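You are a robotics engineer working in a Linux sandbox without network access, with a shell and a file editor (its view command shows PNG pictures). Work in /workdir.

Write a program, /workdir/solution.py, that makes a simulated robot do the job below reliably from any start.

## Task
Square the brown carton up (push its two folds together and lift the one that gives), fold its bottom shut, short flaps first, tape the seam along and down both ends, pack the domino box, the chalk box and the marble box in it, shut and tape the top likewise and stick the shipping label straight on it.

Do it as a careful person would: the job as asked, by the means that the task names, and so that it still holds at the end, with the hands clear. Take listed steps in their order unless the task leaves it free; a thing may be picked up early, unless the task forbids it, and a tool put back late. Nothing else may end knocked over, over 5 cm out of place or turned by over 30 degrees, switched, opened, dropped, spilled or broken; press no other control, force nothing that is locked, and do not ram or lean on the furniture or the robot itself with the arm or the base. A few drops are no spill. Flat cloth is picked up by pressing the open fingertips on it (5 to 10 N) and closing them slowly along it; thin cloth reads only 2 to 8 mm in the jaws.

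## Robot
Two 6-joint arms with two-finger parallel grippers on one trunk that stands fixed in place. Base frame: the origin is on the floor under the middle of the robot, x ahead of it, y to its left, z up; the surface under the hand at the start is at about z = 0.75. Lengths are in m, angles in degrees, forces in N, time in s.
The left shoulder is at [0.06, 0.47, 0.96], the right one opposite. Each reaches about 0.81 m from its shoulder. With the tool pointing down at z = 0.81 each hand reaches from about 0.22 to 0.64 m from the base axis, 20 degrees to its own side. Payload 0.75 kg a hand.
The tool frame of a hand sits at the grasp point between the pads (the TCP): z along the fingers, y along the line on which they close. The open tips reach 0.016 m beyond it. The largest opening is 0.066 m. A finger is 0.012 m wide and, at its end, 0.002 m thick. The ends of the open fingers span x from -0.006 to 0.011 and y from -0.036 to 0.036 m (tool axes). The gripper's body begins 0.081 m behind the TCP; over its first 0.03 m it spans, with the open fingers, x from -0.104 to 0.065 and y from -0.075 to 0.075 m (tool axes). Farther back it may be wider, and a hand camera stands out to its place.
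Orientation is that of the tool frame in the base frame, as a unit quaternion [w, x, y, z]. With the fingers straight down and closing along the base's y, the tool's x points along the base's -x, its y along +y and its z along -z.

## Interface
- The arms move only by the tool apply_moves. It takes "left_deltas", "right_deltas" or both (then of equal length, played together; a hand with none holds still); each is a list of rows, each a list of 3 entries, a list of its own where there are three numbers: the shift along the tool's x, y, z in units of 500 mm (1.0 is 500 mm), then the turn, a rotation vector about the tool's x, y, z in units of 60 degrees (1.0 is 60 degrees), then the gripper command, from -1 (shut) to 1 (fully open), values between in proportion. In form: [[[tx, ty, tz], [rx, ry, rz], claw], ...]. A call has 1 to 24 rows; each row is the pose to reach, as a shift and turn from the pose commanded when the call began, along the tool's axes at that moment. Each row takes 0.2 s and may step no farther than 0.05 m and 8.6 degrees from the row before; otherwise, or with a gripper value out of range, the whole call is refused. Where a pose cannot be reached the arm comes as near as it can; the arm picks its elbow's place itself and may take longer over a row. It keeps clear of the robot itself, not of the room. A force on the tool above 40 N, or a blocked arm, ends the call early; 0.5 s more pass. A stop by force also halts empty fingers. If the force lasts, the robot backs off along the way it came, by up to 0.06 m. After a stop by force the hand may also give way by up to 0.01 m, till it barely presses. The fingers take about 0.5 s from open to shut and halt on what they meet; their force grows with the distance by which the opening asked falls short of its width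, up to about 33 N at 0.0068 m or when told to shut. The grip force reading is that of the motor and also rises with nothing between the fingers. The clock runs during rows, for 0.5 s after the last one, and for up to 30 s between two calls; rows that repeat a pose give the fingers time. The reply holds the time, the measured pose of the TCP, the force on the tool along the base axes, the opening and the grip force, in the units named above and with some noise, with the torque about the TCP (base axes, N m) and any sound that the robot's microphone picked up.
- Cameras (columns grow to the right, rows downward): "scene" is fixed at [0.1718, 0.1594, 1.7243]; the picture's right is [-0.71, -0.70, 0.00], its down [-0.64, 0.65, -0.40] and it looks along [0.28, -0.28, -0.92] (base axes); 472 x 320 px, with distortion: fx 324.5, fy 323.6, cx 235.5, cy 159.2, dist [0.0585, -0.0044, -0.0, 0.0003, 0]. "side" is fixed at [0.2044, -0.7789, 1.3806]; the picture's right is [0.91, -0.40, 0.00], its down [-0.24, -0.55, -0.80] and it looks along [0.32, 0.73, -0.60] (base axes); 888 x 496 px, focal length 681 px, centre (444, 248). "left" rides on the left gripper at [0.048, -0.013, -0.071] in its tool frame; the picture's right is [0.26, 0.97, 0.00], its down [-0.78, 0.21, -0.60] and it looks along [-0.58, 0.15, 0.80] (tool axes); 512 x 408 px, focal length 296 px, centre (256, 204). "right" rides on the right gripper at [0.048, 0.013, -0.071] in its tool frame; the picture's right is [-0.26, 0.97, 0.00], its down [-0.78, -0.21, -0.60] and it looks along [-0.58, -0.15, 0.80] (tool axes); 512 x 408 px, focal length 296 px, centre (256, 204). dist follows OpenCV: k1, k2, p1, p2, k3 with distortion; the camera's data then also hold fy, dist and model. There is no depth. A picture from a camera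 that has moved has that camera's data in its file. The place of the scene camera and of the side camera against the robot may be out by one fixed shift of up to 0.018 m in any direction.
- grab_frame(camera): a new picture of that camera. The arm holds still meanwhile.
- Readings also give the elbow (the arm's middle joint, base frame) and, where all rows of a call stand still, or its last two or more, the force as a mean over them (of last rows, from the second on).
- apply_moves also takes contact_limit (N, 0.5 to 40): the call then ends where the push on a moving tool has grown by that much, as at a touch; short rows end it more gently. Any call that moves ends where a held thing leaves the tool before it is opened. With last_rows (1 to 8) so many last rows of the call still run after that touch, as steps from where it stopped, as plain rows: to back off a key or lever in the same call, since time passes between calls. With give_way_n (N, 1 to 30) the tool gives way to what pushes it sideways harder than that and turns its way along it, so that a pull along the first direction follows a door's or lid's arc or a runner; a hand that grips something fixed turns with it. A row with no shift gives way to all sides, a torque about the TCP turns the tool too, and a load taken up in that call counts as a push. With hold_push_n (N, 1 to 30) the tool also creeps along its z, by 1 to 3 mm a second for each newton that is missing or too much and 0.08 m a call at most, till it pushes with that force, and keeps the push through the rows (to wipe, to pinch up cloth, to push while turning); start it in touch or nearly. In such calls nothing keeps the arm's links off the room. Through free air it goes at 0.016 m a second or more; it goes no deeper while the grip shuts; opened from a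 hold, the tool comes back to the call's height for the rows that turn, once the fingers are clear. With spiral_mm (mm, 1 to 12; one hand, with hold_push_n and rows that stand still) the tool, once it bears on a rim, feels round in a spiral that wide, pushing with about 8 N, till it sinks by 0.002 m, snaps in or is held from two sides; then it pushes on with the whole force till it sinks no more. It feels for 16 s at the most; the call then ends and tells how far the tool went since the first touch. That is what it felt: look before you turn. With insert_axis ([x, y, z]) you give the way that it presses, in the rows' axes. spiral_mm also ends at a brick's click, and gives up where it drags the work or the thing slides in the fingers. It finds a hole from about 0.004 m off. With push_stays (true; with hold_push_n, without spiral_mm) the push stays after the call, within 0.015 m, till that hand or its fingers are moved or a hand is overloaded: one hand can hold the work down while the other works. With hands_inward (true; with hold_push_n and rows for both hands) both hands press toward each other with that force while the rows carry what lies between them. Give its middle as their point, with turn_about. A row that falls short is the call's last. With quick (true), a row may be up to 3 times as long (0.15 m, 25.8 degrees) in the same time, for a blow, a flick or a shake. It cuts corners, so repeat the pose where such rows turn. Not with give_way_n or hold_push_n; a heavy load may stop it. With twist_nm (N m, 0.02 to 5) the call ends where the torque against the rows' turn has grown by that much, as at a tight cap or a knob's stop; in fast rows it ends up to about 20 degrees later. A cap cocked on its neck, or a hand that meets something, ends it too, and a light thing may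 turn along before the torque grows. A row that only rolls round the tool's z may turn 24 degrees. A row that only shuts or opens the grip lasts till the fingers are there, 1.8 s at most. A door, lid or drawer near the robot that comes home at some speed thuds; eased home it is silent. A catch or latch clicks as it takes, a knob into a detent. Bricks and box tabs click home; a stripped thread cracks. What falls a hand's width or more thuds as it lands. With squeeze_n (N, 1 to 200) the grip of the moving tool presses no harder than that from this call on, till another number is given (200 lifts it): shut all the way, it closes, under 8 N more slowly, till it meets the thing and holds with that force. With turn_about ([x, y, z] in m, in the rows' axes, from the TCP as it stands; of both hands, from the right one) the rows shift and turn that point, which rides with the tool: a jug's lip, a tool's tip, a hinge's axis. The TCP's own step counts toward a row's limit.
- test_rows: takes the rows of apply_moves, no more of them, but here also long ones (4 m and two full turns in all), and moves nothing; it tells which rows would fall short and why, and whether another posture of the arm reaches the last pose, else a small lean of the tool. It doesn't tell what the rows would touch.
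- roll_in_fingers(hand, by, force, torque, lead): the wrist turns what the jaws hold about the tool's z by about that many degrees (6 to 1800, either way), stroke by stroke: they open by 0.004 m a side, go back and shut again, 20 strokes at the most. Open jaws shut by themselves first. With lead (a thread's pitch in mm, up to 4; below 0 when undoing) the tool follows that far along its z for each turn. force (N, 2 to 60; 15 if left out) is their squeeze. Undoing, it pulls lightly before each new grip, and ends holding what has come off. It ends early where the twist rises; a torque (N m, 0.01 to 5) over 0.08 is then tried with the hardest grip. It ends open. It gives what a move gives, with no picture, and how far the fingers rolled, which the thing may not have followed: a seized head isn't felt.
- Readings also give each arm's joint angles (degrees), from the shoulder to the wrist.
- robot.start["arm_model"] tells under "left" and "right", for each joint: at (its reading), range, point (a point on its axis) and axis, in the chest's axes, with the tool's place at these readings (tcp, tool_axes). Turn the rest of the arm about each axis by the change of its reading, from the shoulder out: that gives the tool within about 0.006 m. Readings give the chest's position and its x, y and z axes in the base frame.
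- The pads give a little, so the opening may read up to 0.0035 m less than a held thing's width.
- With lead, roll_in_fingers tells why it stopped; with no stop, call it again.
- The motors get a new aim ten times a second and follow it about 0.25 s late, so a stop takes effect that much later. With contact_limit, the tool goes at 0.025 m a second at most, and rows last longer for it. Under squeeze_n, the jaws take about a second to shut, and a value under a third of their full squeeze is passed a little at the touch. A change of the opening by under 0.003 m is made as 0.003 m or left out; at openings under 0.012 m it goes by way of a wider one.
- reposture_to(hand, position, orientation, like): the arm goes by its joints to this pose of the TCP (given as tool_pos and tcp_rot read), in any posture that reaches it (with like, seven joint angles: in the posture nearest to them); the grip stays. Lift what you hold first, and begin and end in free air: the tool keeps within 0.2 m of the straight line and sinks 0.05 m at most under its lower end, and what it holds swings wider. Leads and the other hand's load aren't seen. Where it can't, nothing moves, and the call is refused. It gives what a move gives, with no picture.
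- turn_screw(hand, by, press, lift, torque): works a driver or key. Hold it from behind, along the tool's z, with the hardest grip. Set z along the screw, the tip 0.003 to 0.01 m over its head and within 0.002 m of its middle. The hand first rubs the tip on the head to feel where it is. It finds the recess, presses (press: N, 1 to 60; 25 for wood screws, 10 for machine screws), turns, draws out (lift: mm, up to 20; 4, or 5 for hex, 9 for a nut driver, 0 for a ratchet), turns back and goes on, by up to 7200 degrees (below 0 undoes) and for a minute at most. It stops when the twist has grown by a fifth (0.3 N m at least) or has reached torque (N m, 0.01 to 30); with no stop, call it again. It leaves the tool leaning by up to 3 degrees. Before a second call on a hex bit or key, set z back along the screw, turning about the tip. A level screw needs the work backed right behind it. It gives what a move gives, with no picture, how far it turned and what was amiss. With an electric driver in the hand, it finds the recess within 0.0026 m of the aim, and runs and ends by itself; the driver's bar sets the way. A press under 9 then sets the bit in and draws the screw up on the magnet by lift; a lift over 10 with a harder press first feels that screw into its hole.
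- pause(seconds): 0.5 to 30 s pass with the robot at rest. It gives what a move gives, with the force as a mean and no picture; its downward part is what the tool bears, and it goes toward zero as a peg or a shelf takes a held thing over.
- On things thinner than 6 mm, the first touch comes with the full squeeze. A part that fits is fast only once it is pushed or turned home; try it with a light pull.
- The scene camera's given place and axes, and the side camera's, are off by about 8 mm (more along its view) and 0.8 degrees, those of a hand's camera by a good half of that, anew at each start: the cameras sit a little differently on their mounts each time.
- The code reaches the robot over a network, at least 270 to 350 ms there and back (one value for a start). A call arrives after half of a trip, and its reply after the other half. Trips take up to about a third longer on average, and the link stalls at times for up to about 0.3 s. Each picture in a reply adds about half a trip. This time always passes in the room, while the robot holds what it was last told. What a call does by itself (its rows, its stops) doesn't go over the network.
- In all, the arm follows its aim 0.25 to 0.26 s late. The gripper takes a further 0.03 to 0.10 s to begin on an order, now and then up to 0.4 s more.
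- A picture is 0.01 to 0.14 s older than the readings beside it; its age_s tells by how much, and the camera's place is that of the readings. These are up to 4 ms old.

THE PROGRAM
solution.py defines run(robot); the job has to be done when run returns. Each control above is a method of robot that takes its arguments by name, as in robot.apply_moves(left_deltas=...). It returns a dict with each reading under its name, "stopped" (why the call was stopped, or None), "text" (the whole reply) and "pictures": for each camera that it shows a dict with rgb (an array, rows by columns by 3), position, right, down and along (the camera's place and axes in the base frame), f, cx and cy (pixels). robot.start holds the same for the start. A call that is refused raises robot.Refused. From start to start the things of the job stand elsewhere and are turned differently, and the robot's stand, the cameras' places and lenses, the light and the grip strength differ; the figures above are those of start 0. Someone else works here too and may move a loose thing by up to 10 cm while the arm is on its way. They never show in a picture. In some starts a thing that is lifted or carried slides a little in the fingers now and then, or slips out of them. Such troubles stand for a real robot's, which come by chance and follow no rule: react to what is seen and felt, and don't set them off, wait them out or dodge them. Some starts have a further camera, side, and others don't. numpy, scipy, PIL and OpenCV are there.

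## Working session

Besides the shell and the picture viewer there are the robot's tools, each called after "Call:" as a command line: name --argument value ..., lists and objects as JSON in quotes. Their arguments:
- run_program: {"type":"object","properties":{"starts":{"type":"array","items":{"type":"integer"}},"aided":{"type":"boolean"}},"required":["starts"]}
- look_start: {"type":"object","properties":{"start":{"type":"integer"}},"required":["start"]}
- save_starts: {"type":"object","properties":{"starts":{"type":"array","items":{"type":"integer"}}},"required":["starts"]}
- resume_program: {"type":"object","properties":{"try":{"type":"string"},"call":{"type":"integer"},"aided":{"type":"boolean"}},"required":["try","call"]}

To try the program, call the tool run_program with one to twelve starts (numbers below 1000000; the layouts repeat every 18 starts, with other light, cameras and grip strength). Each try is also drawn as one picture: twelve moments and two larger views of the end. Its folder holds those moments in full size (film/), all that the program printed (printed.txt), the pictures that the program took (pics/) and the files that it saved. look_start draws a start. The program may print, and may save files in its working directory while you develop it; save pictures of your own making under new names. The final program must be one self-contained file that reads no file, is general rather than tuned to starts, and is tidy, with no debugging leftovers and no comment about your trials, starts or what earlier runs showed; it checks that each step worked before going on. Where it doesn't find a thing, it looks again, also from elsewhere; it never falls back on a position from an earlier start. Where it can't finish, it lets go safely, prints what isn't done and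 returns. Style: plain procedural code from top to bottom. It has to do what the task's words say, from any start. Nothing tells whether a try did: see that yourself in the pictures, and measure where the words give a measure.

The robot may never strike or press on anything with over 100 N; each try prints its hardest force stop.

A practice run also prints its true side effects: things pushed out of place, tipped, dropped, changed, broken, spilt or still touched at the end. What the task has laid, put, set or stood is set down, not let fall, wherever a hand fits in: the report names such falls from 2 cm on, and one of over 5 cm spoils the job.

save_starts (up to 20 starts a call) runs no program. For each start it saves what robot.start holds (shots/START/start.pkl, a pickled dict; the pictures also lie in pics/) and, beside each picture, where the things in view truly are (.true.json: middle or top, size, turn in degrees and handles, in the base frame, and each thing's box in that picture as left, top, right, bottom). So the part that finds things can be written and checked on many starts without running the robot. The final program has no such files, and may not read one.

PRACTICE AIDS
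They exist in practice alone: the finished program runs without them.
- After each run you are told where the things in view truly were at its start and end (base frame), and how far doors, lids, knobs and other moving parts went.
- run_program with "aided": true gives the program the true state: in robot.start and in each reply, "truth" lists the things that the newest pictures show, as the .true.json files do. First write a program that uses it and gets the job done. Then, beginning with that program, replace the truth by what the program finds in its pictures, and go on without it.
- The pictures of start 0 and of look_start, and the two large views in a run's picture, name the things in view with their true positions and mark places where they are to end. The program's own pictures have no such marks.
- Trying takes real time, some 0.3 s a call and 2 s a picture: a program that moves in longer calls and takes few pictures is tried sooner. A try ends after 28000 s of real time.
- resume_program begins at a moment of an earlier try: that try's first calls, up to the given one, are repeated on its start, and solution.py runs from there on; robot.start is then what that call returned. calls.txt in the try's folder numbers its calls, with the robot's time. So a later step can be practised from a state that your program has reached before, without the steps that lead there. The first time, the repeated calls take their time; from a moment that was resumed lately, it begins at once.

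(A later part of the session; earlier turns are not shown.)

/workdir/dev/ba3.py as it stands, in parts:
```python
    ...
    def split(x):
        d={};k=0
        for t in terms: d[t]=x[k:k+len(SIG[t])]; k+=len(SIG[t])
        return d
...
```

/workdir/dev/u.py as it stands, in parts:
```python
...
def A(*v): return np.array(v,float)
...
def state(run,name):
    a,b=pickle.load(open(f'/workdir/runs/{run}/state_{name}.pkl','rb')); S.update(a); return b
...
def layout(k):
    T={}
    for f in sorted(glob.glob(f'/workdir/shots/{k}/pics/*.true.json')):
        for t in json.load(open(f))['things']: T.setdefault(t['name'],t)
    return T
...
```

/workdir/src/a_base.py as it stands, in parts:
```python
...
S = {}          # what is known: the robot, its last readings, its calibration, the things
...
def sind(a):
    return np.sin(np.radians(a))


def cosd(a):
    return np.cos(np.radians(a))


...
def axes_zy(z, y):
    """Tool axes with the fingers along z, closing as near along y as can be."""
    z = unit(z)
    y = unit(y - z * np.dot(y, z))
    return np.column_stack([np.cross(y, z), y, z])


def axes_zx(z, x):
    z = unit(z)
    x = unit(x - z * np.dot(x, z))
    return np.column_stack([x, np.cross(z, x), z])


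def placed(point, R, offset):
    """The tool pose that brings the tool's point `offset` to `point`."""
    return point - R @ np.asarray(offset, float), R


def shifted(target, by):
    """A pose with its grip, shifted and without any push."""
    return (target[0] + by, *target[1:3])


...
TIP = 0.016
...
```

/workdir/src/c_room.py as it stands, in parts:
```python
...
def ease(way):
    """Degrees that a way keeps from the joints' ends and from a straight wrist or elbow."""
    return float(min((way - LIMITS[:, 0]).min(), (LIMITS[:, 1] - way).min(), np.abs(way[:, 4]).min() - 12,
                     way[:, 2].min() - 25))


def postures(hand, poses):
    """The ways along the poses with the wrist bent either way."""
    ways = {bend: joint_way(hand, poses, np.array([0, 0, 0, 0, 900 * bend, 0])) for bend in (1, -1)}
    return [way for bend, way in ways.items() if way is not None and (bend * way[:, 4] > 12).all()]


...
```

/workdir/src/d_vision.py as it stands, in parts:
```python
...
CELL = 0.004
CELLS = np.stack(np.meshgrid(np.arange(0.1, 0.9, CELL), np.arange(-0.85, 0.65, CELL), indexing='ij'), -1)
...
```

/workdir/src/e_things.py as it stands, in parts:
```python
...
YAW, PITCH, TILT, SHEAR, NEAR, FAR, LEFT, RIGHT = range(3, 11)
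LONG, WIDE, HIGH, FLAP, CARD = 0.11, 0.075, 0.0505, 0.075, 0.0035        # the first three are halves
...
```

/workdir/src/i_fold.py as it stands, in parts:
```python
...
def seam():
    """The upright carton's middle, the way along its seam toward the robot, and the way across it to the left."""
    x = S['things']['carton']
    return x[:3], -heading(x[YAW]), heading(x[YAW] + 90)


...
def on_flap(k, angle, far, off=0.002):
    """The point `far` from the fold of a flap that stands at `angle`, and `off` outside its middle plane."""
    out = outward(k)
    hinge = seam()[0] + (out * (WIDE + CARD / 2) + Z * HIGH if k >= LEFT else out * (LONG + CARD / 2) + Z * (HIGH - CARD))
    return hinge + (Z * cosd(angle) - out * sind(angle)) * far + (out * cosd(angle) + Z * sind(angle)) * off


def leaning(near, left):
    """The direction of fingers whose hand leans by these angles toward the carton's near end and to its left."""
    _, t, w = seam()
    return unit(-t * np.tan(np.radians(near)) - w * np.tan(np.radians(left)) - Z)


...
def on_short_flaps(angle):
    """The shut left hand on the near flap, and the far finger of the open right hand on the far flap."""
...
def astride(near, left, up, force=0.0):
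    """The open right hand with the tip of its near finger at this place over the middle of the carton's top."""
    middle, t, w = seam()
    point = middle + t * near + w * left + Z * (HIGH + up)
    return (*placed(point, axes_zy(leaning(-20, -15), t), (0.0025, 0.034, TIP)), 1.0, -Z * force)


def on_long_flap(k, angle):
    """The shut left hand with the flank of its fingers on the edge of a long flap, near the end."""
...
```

```bash
cd /workdir/dev && for f in e40 e41 e42; do echo "#### $f"; cat $f.py; done; cat dbg_old.py
```

```text
#### e40
def run(robot):
    resume(robot,'055_start1','back'); C,t,w=seam()
    P0=C+t*0.055+Z*0.035; P1=A(.47,-.13,0); h0=yaw_of(t)
    corners=np.array([t*a+Z*b for a in(-.1685,.0585) for b in(-.1605,.017)])
    def hands(P,a,out,F,w):
        RL=turn(w*a)@axes_zx(-w,-Z); RR=axes_zx(w*cosd(8)-Z*sind(8),-Z)
        return dict(left=(*placed(P+w*(0.0785+out),RL,(0.002,0,TIP+0.001)),1.0,-w*F),right=(*placed(P-w*(0.0785+out),RR,(0.002,0,TIP+0.001)),-1.0,w*F))
    def at(a,lift,out=0,F=9):
        P=P0+(P1-P0)*a/90; P[2]=0.75+lift-(corners@turn(w*a).T)[:,2].min(); return hands(P,a,out,F,turn(Z*(180-h0)*a/90)@w)
    for h in HANDS: goto(h,raised(at(0,0,0.03,0)[h],Z*0.1),*[at(a,0.02)[h] for a in range(0,91,15)])
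    move(**at(0,0,0.02,0)); move(**at(0,0,0,0),step=0.006); move(**at(0,0),step=0.0006,hold=1); show('squeeze'); carton()
    move(**at(0,0.02),step=0.005); carton()
    for a in(0,30,60): arcs(lambda a:at(a,0.02),a,a+30,5); show(a+30); carton(); side()
    move(**at(90,-0.002),step=0.005,hold=1); show('down'); carton()
    move(**at(90,-0.002,0.003,0),step=0.001); move(**at(90,0,0.03,0)); carton(); mark('end')
    if real() and abs(cframe()[1][2,0])<0.95: return
    t,w=-X,Y
    for h in HANDS: shift(h,Z*0.13-SIDE[h]*w*0.03)
    swing(left=(A(.36,.2,1.1),axes_zx(-Z-Y*0.4,-X)))
    C2=cframe()[0] if real() else P1+t*0.035+Z*.8635
    z=(-t*cosd(25)+w*sind(25)); R=axes_zy(z*cosd(8)-Z*sind(8),-Z); R0=axes_zy(z,-Z); rel=t*0.104+Z*0.112
    t1=heading(165); T1=turn(Z*(165-yaw_of(t)))@turn(w*90); C1=A(.41,-.16,.75+.0525)
    box=np.array([t*a+w*b+Z*c for a in(-.0525,.1255) for b in(-.0785,.0785) for c in(-.1135,.1135)])
    path=[(C2+rel+Z*0.03*f,R0) for f in(.3,.65,1)]
    for f in np.linspace(0,1,18)[1:]:
        T=turn(turn_of(T1)*f); c=C2+(C1-C2)*f; c[2]=.78-(box@T.T)[:,2].min(); path.append((c+T@rel,T@R0))
    p=C2+rel
    goto('right',(p-z*0.05+Z*0.06,R,claw(0.04)),*path)
    move(right=(p-z*0.05,R)); move(right=(p,R),step=0.015,hold=1); set_grip('right',-1,hold=4); show('pinched','r'); carton()
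    follow(right=path[:10]); carton(); side(); follow(right=path[10:]); carton()
    move(right=(C1+T1@rel-Z*0.001,T1@R0),step=0.008,hold=1); carton()
    set_grip('right',claw(0.03)); shift('right',Z*0.08); carton(); side(); qs(); mark('up')
#### e41
def run(robot):
    resume(robot,'057_start1','up'); C,t,w=seam()
    def flare(h,phi):
        out=-SIDE[h]*w; back=unit(out+t*(0.6 if h=='left' else 0.3)); R=axes_zx(-back*sind(48)-Z*cosd(48),-Z); s=0.022
        at=on_flap(C+out*0.0765+Z*0.0505+t*0.01,-out,phi,0.075,0.002)+Z*0.006*ramp(-phi,0,12)
        return (*placed(at,R,(0.008+0.3*s,0,TIP-s)),-1.0,(-Z*4+out*2*(1-ramp(phi,45,70)))*ramp(phi,-5,22))
    P=lambda phi:{h:flare(h,phi) for h in HANDS}
    shift('right',Z*0.05)
    for h in HANDS: goto(h,raised(flare(h,-10),Z*0.05),*[flare(h,k) for k in range(0,91,15)])
    move(**P(-10),step=0.012); carton()
    arcs(P,-10,40,5,hold=1); show('40'); carton(); side()
    arcs(P,40,85,5,hold=1); show('85'); carton(); side()
    arcs(lambda phi:{h:flare(h,phi)[:3] for h in HANDS},85,30,6); move(**{h:raised(flare(h,30),Z*0.07) for h in HANDS}); carton(); mark('flared')
    if real() and max(flaps().get('ft',-50),flaps().get('bat',-50))>-20: return
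    C,t,w=seam()
    items=[(A(.273,.247,.79),-98,.034,0.030,0,0.007,0.005),(A(.361,.214,.784),-91,.028,0.033,0,0.041,0.0),(A(.375,.323,.801),-87,.045,-0.071,25,0.007,0)]
    M=A(.245,.04,.75); park=(A(.33,-.33,1.05),DOWN,1.0); swing(right=park)
    for k,(top,yaw,H,u,lean,floor,off) in enumerate(items):
        M=A(.30,.03,.75) if lean else A(.255,.04,.75); R=axes_zx(-Z,-heading(yaw)); p=top+Z*(TIP-0.016); RM=axes_zx(-Z,-X)
        goto('left',(p+Z*0.07,R,1.0),*between((p,R),(M+Z*H,RM),5)); move(left=(p,R),step=0.015,hold=1); set_grip('left',-1,hold=6,squeeze_n=12); show('grip','l')
        shift('left',Z*0.05,step=0.02); move(left=(M+Z*(H+0.05),RM)); move(left=(M+Z*(H-0.001),RM),step=0.012,hold=1); set_grip('left',1.0); shift('left',Z*0.08); swing(left=(A(.3,.3,.98),DOWN))
        name=['domino box','chalk box','marble box'][k]
        it=DBG['now'].get(name); print(it and (it['centre'],it['yaw'])); c=A(*it['centre'][:2],.75) if it and real() else M
        R=axes_zx(-Z*cosd(lean)+X*sind(lean),-X); G=placed(c+Z*(H-0.012)+X*off,R,(0.002,0,TIP))
        T=turn(Z*(yaw_of(t)-180)); base=C-Z*0.0525; at=lambda u,z: placed(base+t*u+Z*(z+H-0.012),T@R,(0.002,0,TIP))
        goto('right',(G[0]+Z*0.15,R,1.0),G,at(u,0.2),at(u,floor)); move(right=G,step=0.02,hold=1); set_grip('right',-1,hold=6,squeeze_n=12); show('grip','r')
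        shift('right',Z*0.19); u0=0.018 if lean==0 else -0.05; move(right=at(u0,0.19)); picture('right'); move(right=at(u0,0.075),step=0.015,hold=1); show('in','r'); carton()
        move(right=at(u,0.07),step=0.005); move(right=at(u,floor-0.002),step=0.008,hold=1); show('down','r'); side()
        set_grip('right',claw(gap('right')+0.011) if real() else 1.0,hold=3); move(right=at((u+u0)/2,0.08),step=0.012); move(right=at(u0,0.2)); picture('right'); carton()
        it=DBG['now'].get(name)
        if it: print(name,np.round(A(t,w,Z)@(it['centre']-base)*1000),it['yaw'],it['tilt'])
        swing(right=park)
    scene(); mark('packed')
#### e42
def run(robot):
    resume(robot,'058_start1','packed'); C,t,w=seam()
    L=A(.487,.228,.831); f=heading(-5); s=np.cross(Z,f)
    goto('left',look_pose('left',L-f*0.02+Z*0.15,L-f*0.0,f)); picture('left')
    goto('left',look_pose('left',L-f*0.14+Z*0.075,L-f*0.03,Z)); picture('left')
    def grip(d,up,pitch,g):
        R=axes_zy(f*cosd(pitch)-Z*sind(pitch),Z); return (*placed(L+f*(-0.057+d)+Z*up,R,(0.002,0,TIP)),g)
    def lab(tag):
        print(tag,np.round(pose('left')[0]*1000),S['read']['left_wrist_force'],gap('left'),[{k:v for k,v in x.items() if k in('name','centre','yaw','tilt','size')} for n,x in DBG['now'].items() if 'label' in n and 'feeder' not in n])
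    g=claw(0.035)
    goto('left',grip(-0.03,0.03,25,g),grip(0.012,0,25,g)); move(left=grip(-0.015,0.002,22,g),hold=1); picture('left'); move(left=grip(0.014,-0.003,22,g),step=0.008,hold=1); lab('at'); picture('left'); side()
    set_grip('left',-1,hold=4,squeeze_n=200); lab('shut'); picture('left'); mark('pinched')
    for k in range(3):
        move(left=grip(0.014-0.01*(k+1),0.015*(k+1),22,-1),step=0.005,hold=1); lab(k); picture('left'); side()
    move(left=grip(-0.06,0.08,22,-1),step=0.008,hold=1); lab('free'); picture('left'); side(); mark('peeled')


# ---- dev only
import pickle, os, time
np.set_printoptions(precision=4, suppress=True, linewidth=170)
DBG={'n':0,'T':{},'quiet':False}
START=int(os.getcwd().split('start')[-1]) if 'start' in os.getcwd() else -1
_call=call; _picture=picture
def call(name,**kw):
    r=_call(name,**kw); DBG['n']+=1
    if r.get('truth'):
        DBG['now']={t['name']:t for t in r['truth']}; DBG['T'].update(DBG['now'])
    if 'time' in r:
        extra=[l for l in r['text'].split('\n') if not l.startswith(('time','left_','right_','chest','left joints','right joints','stops so far'))]
        if extra and not DBG['quiet']: print('   >>',DBG['n'],[e[:150] for e in extra])
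    return r
_play=play
def play(tracks,**o):
    ok=_play(tracks,**o)
    if ok:
        with open('log.pkl','ab') as f: pickle.dump({h:dict(q=read_joints(h),c=inverse(h,*S[h]['command'],near=read_joints(h)),F=S['read'][h+'_wrist_force'],T=S['read'][h+'_torque'],off=S[h]['offset']) for h in HANDS},f)
    return ok
def picture(hand):
    s=_picture(hand); pickle.dump(dict(s,n=DBG['n'],truth=DBG.get('now')),open('shot_%03d.pkl'%DBG['n'],'wb')); return s
def mark(name):
    print('MARK',name,'call',DBG['n']); pickle.dump(({k:v for k,v in S.items() if k!='robot'},DBG),open(f'state_{name}.pkl','wb'))
def resume(robot,run,name):
    a,b=pickle.load(open(f'/workdir/runs/{run}/state_{name}.pkl','rb')); S.update(a); DBG.update(b); S['robot']=robot
    for h in HANDS:
        if 'push' not in S[h]: empty(h); S[h]['push']=np.zeros(3)
def truth_start(robot):
    DBG['now']={t['name']:t for t in robot.start.get('truth') or []}; DBG['T'].update(DBG['now'])
def show(tag='',hands='lr'):
    for h in HANDS:
        if h[0] in hands:
            p,R=pose(h); a=aim(h)
            print(DBG['n'],tag,h[0],np.round(p*1000).astype(int),'err',np.round((p-a[0])*1000,1),np.round(turn_of(R@a[1].T),1),'F',S['read'][h+'_wrist_force'],'gap',gap(h),S['read']['stopped'] or '')
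def carton(tag=''):
    T=DBG['now']; s=' '.join(''.join(w[:2] for w in n.split()[2:])+'=%.0f'%t['now'] for n,t in sorted(T.items()) if 'now' in t)
    c=T.get('brown carton'); print('    carton',tag,(c['centre'],c['yaw'],c['tilt']) if c else None,s)
def side(): call('grab_frame',camera='side' if 'side' in DBG.get('cams',['side']) else 'scene')
def fixcal():
    for h in HANDS: S[h]['friction']=np.ones(6)
def look_pose(hand,eye,target,down):
    Rc=axes_zy(np.array(target)-np.array(eye),np.array(down,float))@turn([-10,0,0]); R=Rc@S[hand]['mount'][1].T
    return np.array(eye)-R@S[hand]['mount'][0],R
DOWN=np.diag([-1.,1,-1])
def A(*v): return np.array(v,float)
def ctruth(T=None):
    """front wall centre, axes (u,v,w), theta, flaps from whatever truth parts are listed"""
    T=T or DBG['now']; P={n[13:]:t for n,t in T.items() if n.startswith('brown carton ') and 'pivot' in t}
    w=[P[n]['now'] for n in('left wall','right wall') if n in P]+[180-P[n]['now'] for n in('back wall',) if n in P]
    t=w[0] if w else DBG.get('theta',90); DBG['theta']=t
    e=A(-cosd(t),0,sind(t)); n=A(sind(t),0,cosd(t)); a=A(.11,0,.0015); b=A(-.11,0,.0015); U,V=X,Y
    M={'left wall':(a+.15*e,-V),'right wall':(b,-V),'back wall':(b+.15*e,-V)}
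    for end,s in(('bottom',-1),('top',1)):
        M[f'front {end} flap']=(s*.0505*V,-s*U); M[f'back {end} flap']=(b+.15*e+A(.11,0,.00175)+s*.0505*V,s*U)
        M[f'left {end} flap']=(a+.075*e+n*.00175+s*.047*V,-s*e); M[f'right {end} flap']=(b+.075*e-n*.00175+s*.047*V,s*e)
    ks=[k for k in P if k in M]
    if len(ks)<2: return None
    # (u,v,w) is left-handed: mirror v to fit
    F=A(1,-1,1); m=np.array([M[k][0]*F for k in ks]); d=np.array([P[k]['pivot'] for k in ks])
    H=(d-d.mean(0)).T@(m-m.mean(0))+0.01*sum(np.outer(P[k]['axis'],M[k][1]*F) for k in ks)
    Uu,_,Vt=np.linalg.svd(H); R=Uu@np.diag([1,1,np.linalg.det(Uu@Vt)])@Vt
    return d.mean(0)-R@m.mean(0),R*F,t,{''.join(x[0] if x not in('back','bottom') else x[:2] for x in k.split()[:2]):P[k]['now'] for k in ks if 'flap' in k}
def carton(tag=''):
    c=ctruth()
    if c is None: print('    carton',tag,'not listed'); return
    O,R,t,f=c; mid=O+R@A(-.075*cosd(t),0,.075*sind(t)+.0015)
    print('    carton',tag,'mid',np.round(mid*1000).astype(int),'u',np.round(R[:,0],2),'v',np.round(R[:,1],2),'th %.1f'%t,' '.join('%s=%.0f'%kv for kv in sorted(f.items())))
ramp=lambda t,a,b: float(np.clip((t-a)/(b-a),0,1))
def cframe():
    O,R,t,f=ctruth(); return O+R@A(-.075*cosd(t),0,.075*sind(t)+.0015),np.column_stack([R[:,0],R[:,2],R[:,1]])
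def qs(tag=''): print('    q',tag,[np.round(joints(h)).astype(int).tolist() for h in HANDS])
BOX=A(.1135,.0785,.1255)
def turned_path(C,K,C1,K1,lift=0.035,n=18):
    spin=turn_of(K1@K.T); out=[(C+Z*lift*f,K) for f in(.3,.65,1)]
    for f in np.linspace(0,1,n)[1:]:
        T=turn(spin*f)@K; c=C+(C1-C)*f; c[2]=.75+lift+np.abs(T[2])@BOX; out.append((c,T))
    return out
def short_pose(C,out,phi,yaw,r=0.05,lean=None):
    lean=30-16*ramp(phi,10,110) if lean is None else lean
    hinge=C+out*0.1118+Z*0.047; d=Z*cosd(phi)-out*sind(phi); n=out*cosd(phi)+Z*sind(phi)
    z=-Z*cosd(lean)-out*sind(lean); R=turn(z*yaw)@axes_zx(z,-out)
    return (*placed(hinge+d*r+n*(0.002+0.004*abs(cosd(phi))),R,(0.002,0,TIP)),-1.0)
def arcs(P,a,b,d,**k):
    T=[P(x) for x in np.linspace(a,b,int(abs(b-a)/d)+1)[1:]]; follow(**{h:[t[h] for t in T] for h in T[0]},**k)
def seam():
    if 'fake' in DBG: return DBG['fake']
    C,K=cframe(); t=K[:,0]*np.sign(K[:,0]@heading(160)); t=unit(t*A(1,1,0)); return C,t,np.cross(t,Z)
def on_flap(hinge,out,phi,r,off):
    return hinge+(Z*cosd(phi)-out*sind(phi))*r+(out*cosd(phi)+Z*sind(phi))*off
def goto(h,P,*then):
    W=postures(h,[P,*then])
    if not W: raise Failed(f'no posture {h} '+str([[(lambda q:None if q is None else np.round(q).astype(int).tolist())(inverse(h,x[0],x[1],near=A(0,0,0,0,b,0))) for x in ([P,*then][::max(1,len(then)//4)])] for b in(900,-900)]))
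    reposture(h,W[0][0]); move(**{h:P})
def raised(P,d): return (P[0]+d,*P[1:3])

def expect(C,t): pass
GA=-0.048
ROLLER=A(-(0.1415-GA),-0.0335,-0.004)
def gunR(n,t):
    a=-Z*cosd(n)+t*sind(n); b=-Z*sind(n)-t*cosd(n); return np.column_stack([-a,b,np.cross(-a,b)])
GUNPTS=np.array([(GA-a,b+0.017,z) for z in(-0.033,0.026) for a,b in [(.037+.0535*cosd(k),.009+.0535*sind(k)) for k in range(0,360,30)]+[(.1415+.012*cosd(k),-.0505+.012*sind(k)) for k in range(0,360,60)]+[(.13,-.0245),(0,-.035),(.07,-.05)]]+[(GA-a,b,z) for a in(-.153,-.12,-.09) for b in(-.012,.012) for z in(-.018,.01)])
def gun():
    g=DBG['now'].get('red tape gun')
    if not g: print('   no gun'); return
    p,R=pose('right'); c=R.T@(g['centre']-p); hd=R.T@(g['handles'][0]-p); d=c-hd
    print('    gun in tool',np.round(c*1000),np.round(hd*1000),'pivot %.0f inplane %.0f'%(np.degrees(np.arctan2(d[2],-d[0])),np.degrees(np.arcsin(d[1]/norm(d)))-10.3),[n for n in DBG['now'] if 'tape' in n and 'gun' not in n])

def leaning(t,w,along,across): return unit(-t*np.tan(np.radians(along))-w*np.tan(np.radians(across))-Z)
def flaps(): return ctruth()[3] if S['robot'] else {}
def real(): return S['robot'] is not None
def roller_true():
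    g=DBG['now'].get('red tape gun')
    if not g: return None
    p,R=pose('right'); return ROLLER+R.T@(g['centre']-p)-A(-.048,.017,-.004)
def where(tag=''):
    r=roller_true(); C,t,w=seam(); p,R=pose('right')
    if r is None: print(tag,'no gun listed'); return
    d=p+R@r-C; print(DBG['n'],tag,'roller u,w,z',np.round(A(d@t,d@w,d[2])*1000),'n %.0f'%np.degrees(np.arcsin(-R[:,0]@t)),'F',S['read']['right_wrist_force'],'T',S['read']['right_torque'],'gap',gap('right'),[n for n in DBG['now'] if 'tape' in n and 'gun' not in n])
def scene(): call('grab_frame',camera='scene')
def gun_frame():
    g=DBG['now'].get('red tape gun')
    if not g: return None
    p,R=pose('right'); d=unit(np.array(g['centre'])-g['handles'][0]); z=unit(R[:,2]-d*(d@R[:,2])); a=turn(z*10.3)@d
    return np.array(g['centre']),a,np.cross(-z,a),z
def where(tag=''):
    f=gun_frame(); C,t,w=seam(); p,R=pose('right')
    if f is None: print(tag,'no gun listed'); return
    G,a,b,z=f; C,K=cframe(); up=K[:,2]*np.sign(K[2,2]); t=K[:,0]*np.sign(K[:,0]@t); d=G+a*.1415-b*.0505-C; ax=R[:,0]*np.sign(R[:,0]@a)
    print(DBG['n'],tag,'roller',np.round(A(d@t,d@w,d@up)*1000),'n %.0f gun %.0f piv %.0f'%(np.degrees(np.arcsin(ax@t)),np.degrees(np.arcsin(a@t)),np.degrees(np.arcsin(a@R[:,2]))),'err',np.round(A(t,w,Z)@(p-aim('right')[0])*1000),'F',np.round(A(t,w,Z)@S['read']['right_wrist_force'],1),'Tz %.2f'%(R[:,2]@S['read']['right_torque']),'gap',gap('right'),'C',np.round(C*1000),[n for n in DBG['now'] if 'tape' in n and 'gun' not in n] or '')
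def roller_true():
    G,a,b,z=gun_frame(); p,R=pose('right'); return R.T@(G+a*.1415-b*.0505-p)
GA=-0.046
def gunR(n,t):
    a=-Z*cosd(n)+t*sind(n); b=-Z*sind(n)-t*cosd(n); return np.column_stack([a,-b,np.cross(b,a)])
def gpt(a,b,z=0): return A(a-GA,-(b+0.017),z-0.006)
ROLLER=gpt(.1415,-.0505)
GUNPTS=np.array([gpt(a,b,z) for z in(-0.029,0.029) for a,b in [(.037+.0535*cosd(k),.009+.0535*sind(k)) for k in range(0,360,30)]+[(.1415+.012*cosd(k),-.0505+.012*sind(k)) for k in range(0,360,60)]+[(.13,-.0245),(0,-.035),(.07,-.05)]]+[gpt(a,b,z) for a in(-.153,-.12,-.09) for b in(-.029,-.005) for z in(-.014,.014)])
def gun(tag=''):
    f=gun_frame()
    if f is None: print('   no gun'); return
    G,a,b,z=f; p,R=pose('right'); g=DBG['now']['red tape gun']
    print('    gun',tag,'grip point off',np.round((R.T@(G+a*GA-b*.017-p))*1000),'pivot %.0f inplane %.0f'%(np.degrees(np.arcsin(a@R[:,2])),np.degrees(np.arcsin(a@R[:,1]))),'tilt',g['tilt'],'foot',g['foot_top_z'][0],'gap',gap('right'),'F',S['read']['right_wrist_force'],S['read']['right_grasp_force'])
```

View /workdir/start0/pics/000_side.png

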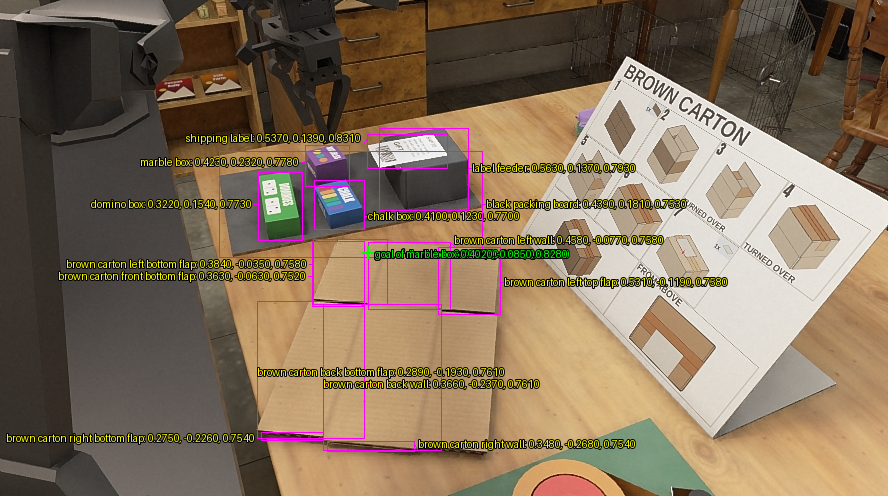

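```bash
cd /workdir && cat > /tmp/l.py <<'E'
exec(open('/workdir/dev/u.py').read())
T=layout(0); print([(n,t.get('size')) for n,t in T.items() if 'carton ' not in n])
for k in range(18):
    T=layout(k); out=[]
    for n in('black packing board','green','red tape gun','domino box','chalk box','marble box','shipping label','instruct'):
        t=[v for m,v in T.items() if n in m]
        if t: t=t[0]; c=t.get('centre') or t.get('top'); out.append('%s(%d,%d,%d)'%(n[:3],c[0]*1000,c[1]*1000,t.get('yaw',0)))
    print(k,' '.join(out))
for a in open('dev/all.txt').read().split():
    S.clear(); state(*a.split(':')); b=S['bare']; col=b[:,int((-.1+.85)/CELL)]>0
    print(a,'stand',np.round(S['things']['stand'],3),'edge %.3f'%CELLS[np.argmax(col),0,0],'gun',np.round(S['things']['gun'],3), 'bare y', [ (lambda r:(round(CELLS[0,r[0],1],3),round(CELLS[0,r[-1],1],3)))([j for j in range(b.shape[1]) if (b[int((x-.1)/CELL),min(j,178):max(j,178)+1]>0).all()] or [0]) for x in(.34,.42,.5)])
E
python /tmp/l.py
```

```text
[('brown carton', [0.22, 0.101, 0.004]), ('domino box', [0.14, 0.05, 0.034]), ('chalk box', [0.09, 0.054, 0.028]), ('marble box', [0.055, 0.055, 0.045]), ('shipping label', [0.076, 0.114, 0.0]), ('black packing board', [0.24, 0.4, 0.006]), ('label feeder', [0.12, 0.118, 0.075])]
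0 bla(439,181,-94) dom(322,154,-97) cha(410,123,-90) mar(423,232,-86) shi(537,139,-94)
1 bla(391,272,-95) dom(273,247,-98) cha(361,214,-91) mar(375,323,-87) shi(487,228,-95)
2 bla(433,160,-91) dom(317,127,-94) cha(407,101,-87) mar(414,210,-83) shi(532,123,-91)
3 bla(503,224,-83) dom(393,176,-86) cha(485,162,-79) mar(477,272,-75) shi(606,201,-83)
4 bla(512,179,-83) dom(402,130,-86) cha(494,117,-79) mar(486,226,-75) shi(615,157,-83)
5 bla(542,117,-84) dom(432,70,-87) cha(524,55,-80) mar(517,164,-76) shi(645,93,-84)
6 bla(481,305,106) dom(583,370,103) cha(489,370,110) mar(514,262,114) shi(375,312,106)
7 bla(464,190,-90) dom(349,155,-93) cha(439,130,-86) mar(444,240,-82) shi(564,155,-90)
8 bla(485,281,-89) dom(370,245,-92) cha(460,221,-85) mar(464,331,-81) shi(585,247,-89)
9 bla(364,190,-90) dom(249,155,-93) cha(339,130,-86) mar(344,240,-82) shi(464,155,-90)
10 bla(479,222,-84) dom(368,176,-87) cha(460,160,-80) mar(454,270,-76) shi(582,197,-84)
11 bla(490,121,-90) dom(375,87,-93) cha(465,61,-86) mar(471,171,-82) shi(590,86,-90)
12 bla(484,184,-82) dom(375,133,-85) cha(468,121,-78) mar(457,231,-74) shi(588,164,-82)
13 bla(431,118,-89) dom(317,80,-92) cha(407,57,-85) mar(409,168,-81) shi(532,86,-89)
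14 dom(324,128,-87) cha(416,112,-80) mar(410,222,-76) shi(538,149,-84)
15 bla(415,254,-90) dom(300,219,-93) cha(390,194,-86) mar(395,304,-82) shi(515,219,-90)
16 bla(454,198,-90) dom(339,163,-93) cha(429,138,-86) mar(434,248,-82) shi(554,164,-90)
17 bla(366,110,-86) dom(254,68,-89) cha(345,48,-82) mar(343,159,-78) shi(468,81,-86)
009_start0:survey stand [ 0.65  -0.275  0.751  1.056] edge 0.120 gun [  0.439  -0.521   0.753 369.369] bare y [(np.float64(-0.426), np.float64(0.058)), (np.float64(-0.426), np.float64(0.054)), (np.float64(-0.43), np.float64(0.046))]
009_start1:survey stand [ 0.587 -0.164  0.749  0.043] edge 0.100 gun [ 0.39  -0.379  0.754  9.633] bare y [(np.float64(-0.286), np.float64(0.15)), (np.float64(-0.286), np.float64(0.142)), (np.float64(-0.286), np.float64(0.134))]
060_start2:survey stand [ 0.671 -0.207  0.754  3.727] edge 0.100 gun [ 0.461 -0.52   0.761 10.209] bare y [(np.float64(-0.434), np.float64(0.038)), (np.float64(-0.43), np.float64(0.038)), (np.float64(-0.43), np.float64(0.034))]
060_start3:survey stand [ 0.693 -0.219  0.752 -0.977] edge 0.176 gun [ 0.495 -0.446  0.757  9.048] bare y [(np.float64(-0.35), np.float64(0.078)), (np.float64(-0.354), np.float64(0.086)), (np.float64(-0.354), np.float64(0.094))]
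060_start4:survey stand [ 0.708 -0.22   0.754 -0.646] edge 0.196 gun [ 0.512 -0.531  0.762 11.831] bare y [(np.float64(-0.446), np.float64(0.038)), (np.float64(-0.442), np.float64(0.042)), (np.float64(-0.442), np.float64(0.058))]
060_start5:survey stand [ 0.751 -0.316  0.752  5.279] edge 0.168 gun [  0.561  -0.637   0.756 369.025] bare y [(np.float64(-0.546), np.float64(0.066)), (np.float64(-0.546), np.float64(-0.014)), (np.float64(-0.542), np.float64(-0.002))]
060_start6:survey stand [ 0.661 -0.096  0.752  1.772] edge 0.112 gun [ 0.463 -0.434  0.759 14.584] bare y [(np.float64(-0.354), np.float64(0.146)), (np.float64(-0.346), np.float64(0.17)), (np.float64(-0.342), np.float64(0.194))]
009_start7:survey stand [ 0.692 -0.15   0.752  0.885] edge 0.116 gun [ 0.502 -0.458  0.759  9.786] bare y [(np.float64(-0.37), np.float64(0.07)), (np.float64(-0.37), np.float64(0.07)), (np.float64(-0.37), np.float64(0.07))]
060_start8:survey stand [ 0.709 -0.122  0.751  4.614] edge 0.176 gun [ 0.502 -0.425  0.758  8.469] bare y [(np.float64(-0.33), np.float64(0.158)), (np.float64(-0.334), np.float64(0.158)), (np.float64(-0.334), np.float64(0.162))]
```

```bash
cd /workdir && cat > /tmp/g.py <<'E'
exec(open('/workdir/dev/u.py').read())
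state('009_start1','survey')
def gun_tool(n,t):
    return axes_zx(np.cross(t,Z), t*sind(n)-Z*cosd(n))
def roll(u,z,n):
    m,t,w=seam(); return placed(m+t*u+Z*z,gun_tool(n,t),A(.187,.0345,-.006))
def onA():
    m,t,w=seam(); return placed(m+w*.06+Z*.0523,axes_zx(leaning(10,48),-Z),(.007,0,TIP))
def e(hand,poses):
    W=postures(hand,poses); return max([ease(w) for w in W] or [-99])
U,H=.1255,.0645
def groups():
    m,t,w=seam()
    s=[on_short_flaps(a) for a in(-15,30,60,100)]
    hold=(*placed(on_flap(LEFT, 90, 0.042) - t * 0.07, axes_zy(leaning(-15, -10), t), (0.0025, 0, TIP)), -1.0)
    return dict(Ls=e('left',[shifted(s[0]['left'],Z*.05+t*.02)]+[x['left'] for x in s]),Rs=e('right',[shifted(s[0]['right'],Z*.04)]+[x['right'] for x in s]+[astride(.047,.01,0),astride(.02,0,.11),hold]),
      LA=e('left',[on_long_flap(LEFT,a) for a in(-20,20,50,86)]),LB=e('left',[shifted(on_long_flap(RIGHT,-10),Z*.03)]+[on_long_flap(RIGHT,a) for a in(-10,20,50,90)]),
      Lh=e('left',[onA()]),T=e('right',[roll(-U-.012,0,14),roll(-U,H,14),roll(-.01,H,-22),roll(.06,H,-45),roll(U,H,-56),roll(U,-.008,-54),roll(U+.03,0,-30),roll(U+.01,.11,-25)]))
for closed in(0,1):
  print('closed',closed)
  for x0 in(.385,.405,.425,.445):
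    for y0 in(-.10,-.13,-.16):
      out=[]
      for yaw in(-5,-15,-25,-35):
        S['things']['carton']=np.r_[x0,y0,.75+HIGH+(0.002 if closed else FLAP),yaw,0,0,90,np.zeros(8)]
        g=groups(); out.append(' '.join('%3.0f'%v for v in g.values()))
      print(x0,y0,' | '.join(out))
print(list(g))
E
python /tmp/g.py
```

```text
closed 0
0.385 -0.1  25 -99  16 -99  25  21 |  34   9  18 -99  35   8 |  33  23  24   8  28   9 |  22  33  32  19  17  16
0.385 -0.13 -99 -99  13 -99  26  22 |  28  20  14 -99  31   9 |  34  31  20   8  23   8 |  25  38  29  19 -99  17
0.385 -0.16 -99  18   9 -99  27  16 |  15  28  10 -99  25  10 |  28  37  17 -99  12   6 |  29  41  26  17 -99  16
0.405 -0.1  24 -99  15 -99  27  19 |  33 -99  17 -99  32  10 |  32  12  24  10  25   7 |  21  26  33  22 -99  15
0.405 -0.13 -99 -99  11 -99  28  21 |  27   8  13 -99  28  11 |  33  22  20  11  18   7 |  24  33  30  22 -99  14
0.405 -0.16 -99 -99   8 -99  29  18 |  11  19   9 -99  22  14 |  27  29  17 -99 -99   6 |  28  38  27  11 -99  13
0.425 -0.1  23 -99  13 -99  30   9 |  32 -99  17 -99  29  12 |  31 -99  24  12  20   7 |  20  16  34  24 -99  12
0.425 -0.13 -99 -99  10 -99  31  15 |  25 -99  13 -99  24  14 |  32  11  21  13 -99   7 |  24  25  31  23 -99  12
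0.425 -0.16 -99 -99   6 -99  25  17 | -99 -99   9 -99  15  17 |  25  20  17 -99 -99   7 |  28  31  28 -99 -99  11
0.445 -0.1  21 -99  12 -99  32 -99 |  31 -99  16 -99  25  15 |  30 -99  25  15   9   7 |  19 -99  34  26 -99  10
0.445 -0.13 -99 -99   8 -99  28 -99 |  23 -99  13 -99  19  17 |  31 -99  21   9 -99   7 |  23  14  31  18 -99  10
0.445 -0.16 -99 -99   4 -99  22 -99 | -99 -99   8 -99 -99  21 |  22   7  18 -99 -99   8 |  28  22  28 -99 -99   9
closed 1
0.385 -0.1  21  16  25 -99  19  18 |  28  21  27 -99  29  23 |  27  26  31   4  23  23 |  16  31  31  13  14  27
0.385 -0.13  14  22  21 -99  19  20 |  22  26  23 -99  25  24 |  28  30  27   4  18  23 |  18  34  28  14   7  28
0.385 -0.16 -99  26  17 -99  20  16 |  15  30  19 -99  20  24 |  23  33  23   4  12  23 |  22  37  25  15 -99  28
0.405 -0.1  20 -99  24 -99  21  14 |  27  16  26 -99  27  24 |  26  22  31   6  20  22 |  14  27  29  15   9  26
0.405 -0.13  13  17  20 -99  22  15 |  21  22  22 -99  22  25 |  27  26  27   6  14  22 |  17  30  26  16 -99  26
0.405 -0.16 -99  22  16 -99  23  17 |  14  26  18 -99  17  24 |  22  30  23   6   6  22 |  21  34  23  18 -99  26
0.425 -0.1  19 -99  23 -99  24   8 |  26 -99  25 -99  24  20 |  25  17  29   8  16  22 |  13  23  28  17 -99  24
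0.425 -0.13  11 -99  18 -99  24  10 |  20  16  21 -99  19  21 |  26  22  26   8   9  22 |  17  27  25  19 -99  24
0.425 -0.16 -99  16  14 -99  20  12 |  13  21  17 -99  13  22 |  20  26  23   9 -99  23 |  21  30  21  18 -99  24
0.445 -0.1  18 -99  21 -99  26 -99 |  25 -99  25 -99  20  15 |  24 -99  28  11  11  21 |  12  18  26  20 -99  22
0.445 -0.13   9 -99  17 -99  22 -99 |  19 -99  20 -99  15  17 |  25  16  25  10 -99  22 |  16  22  23  22 -99  23
0.445 -0.16 -99 -99  12 -99  17   5 |  11  15  16 -99   8  18 |  19  21  21 -99 -99  23 |  20  26  19  13 -99  23
['Ls', 'Rs', 'LA', 'LB', 'Lh', 'T']
```

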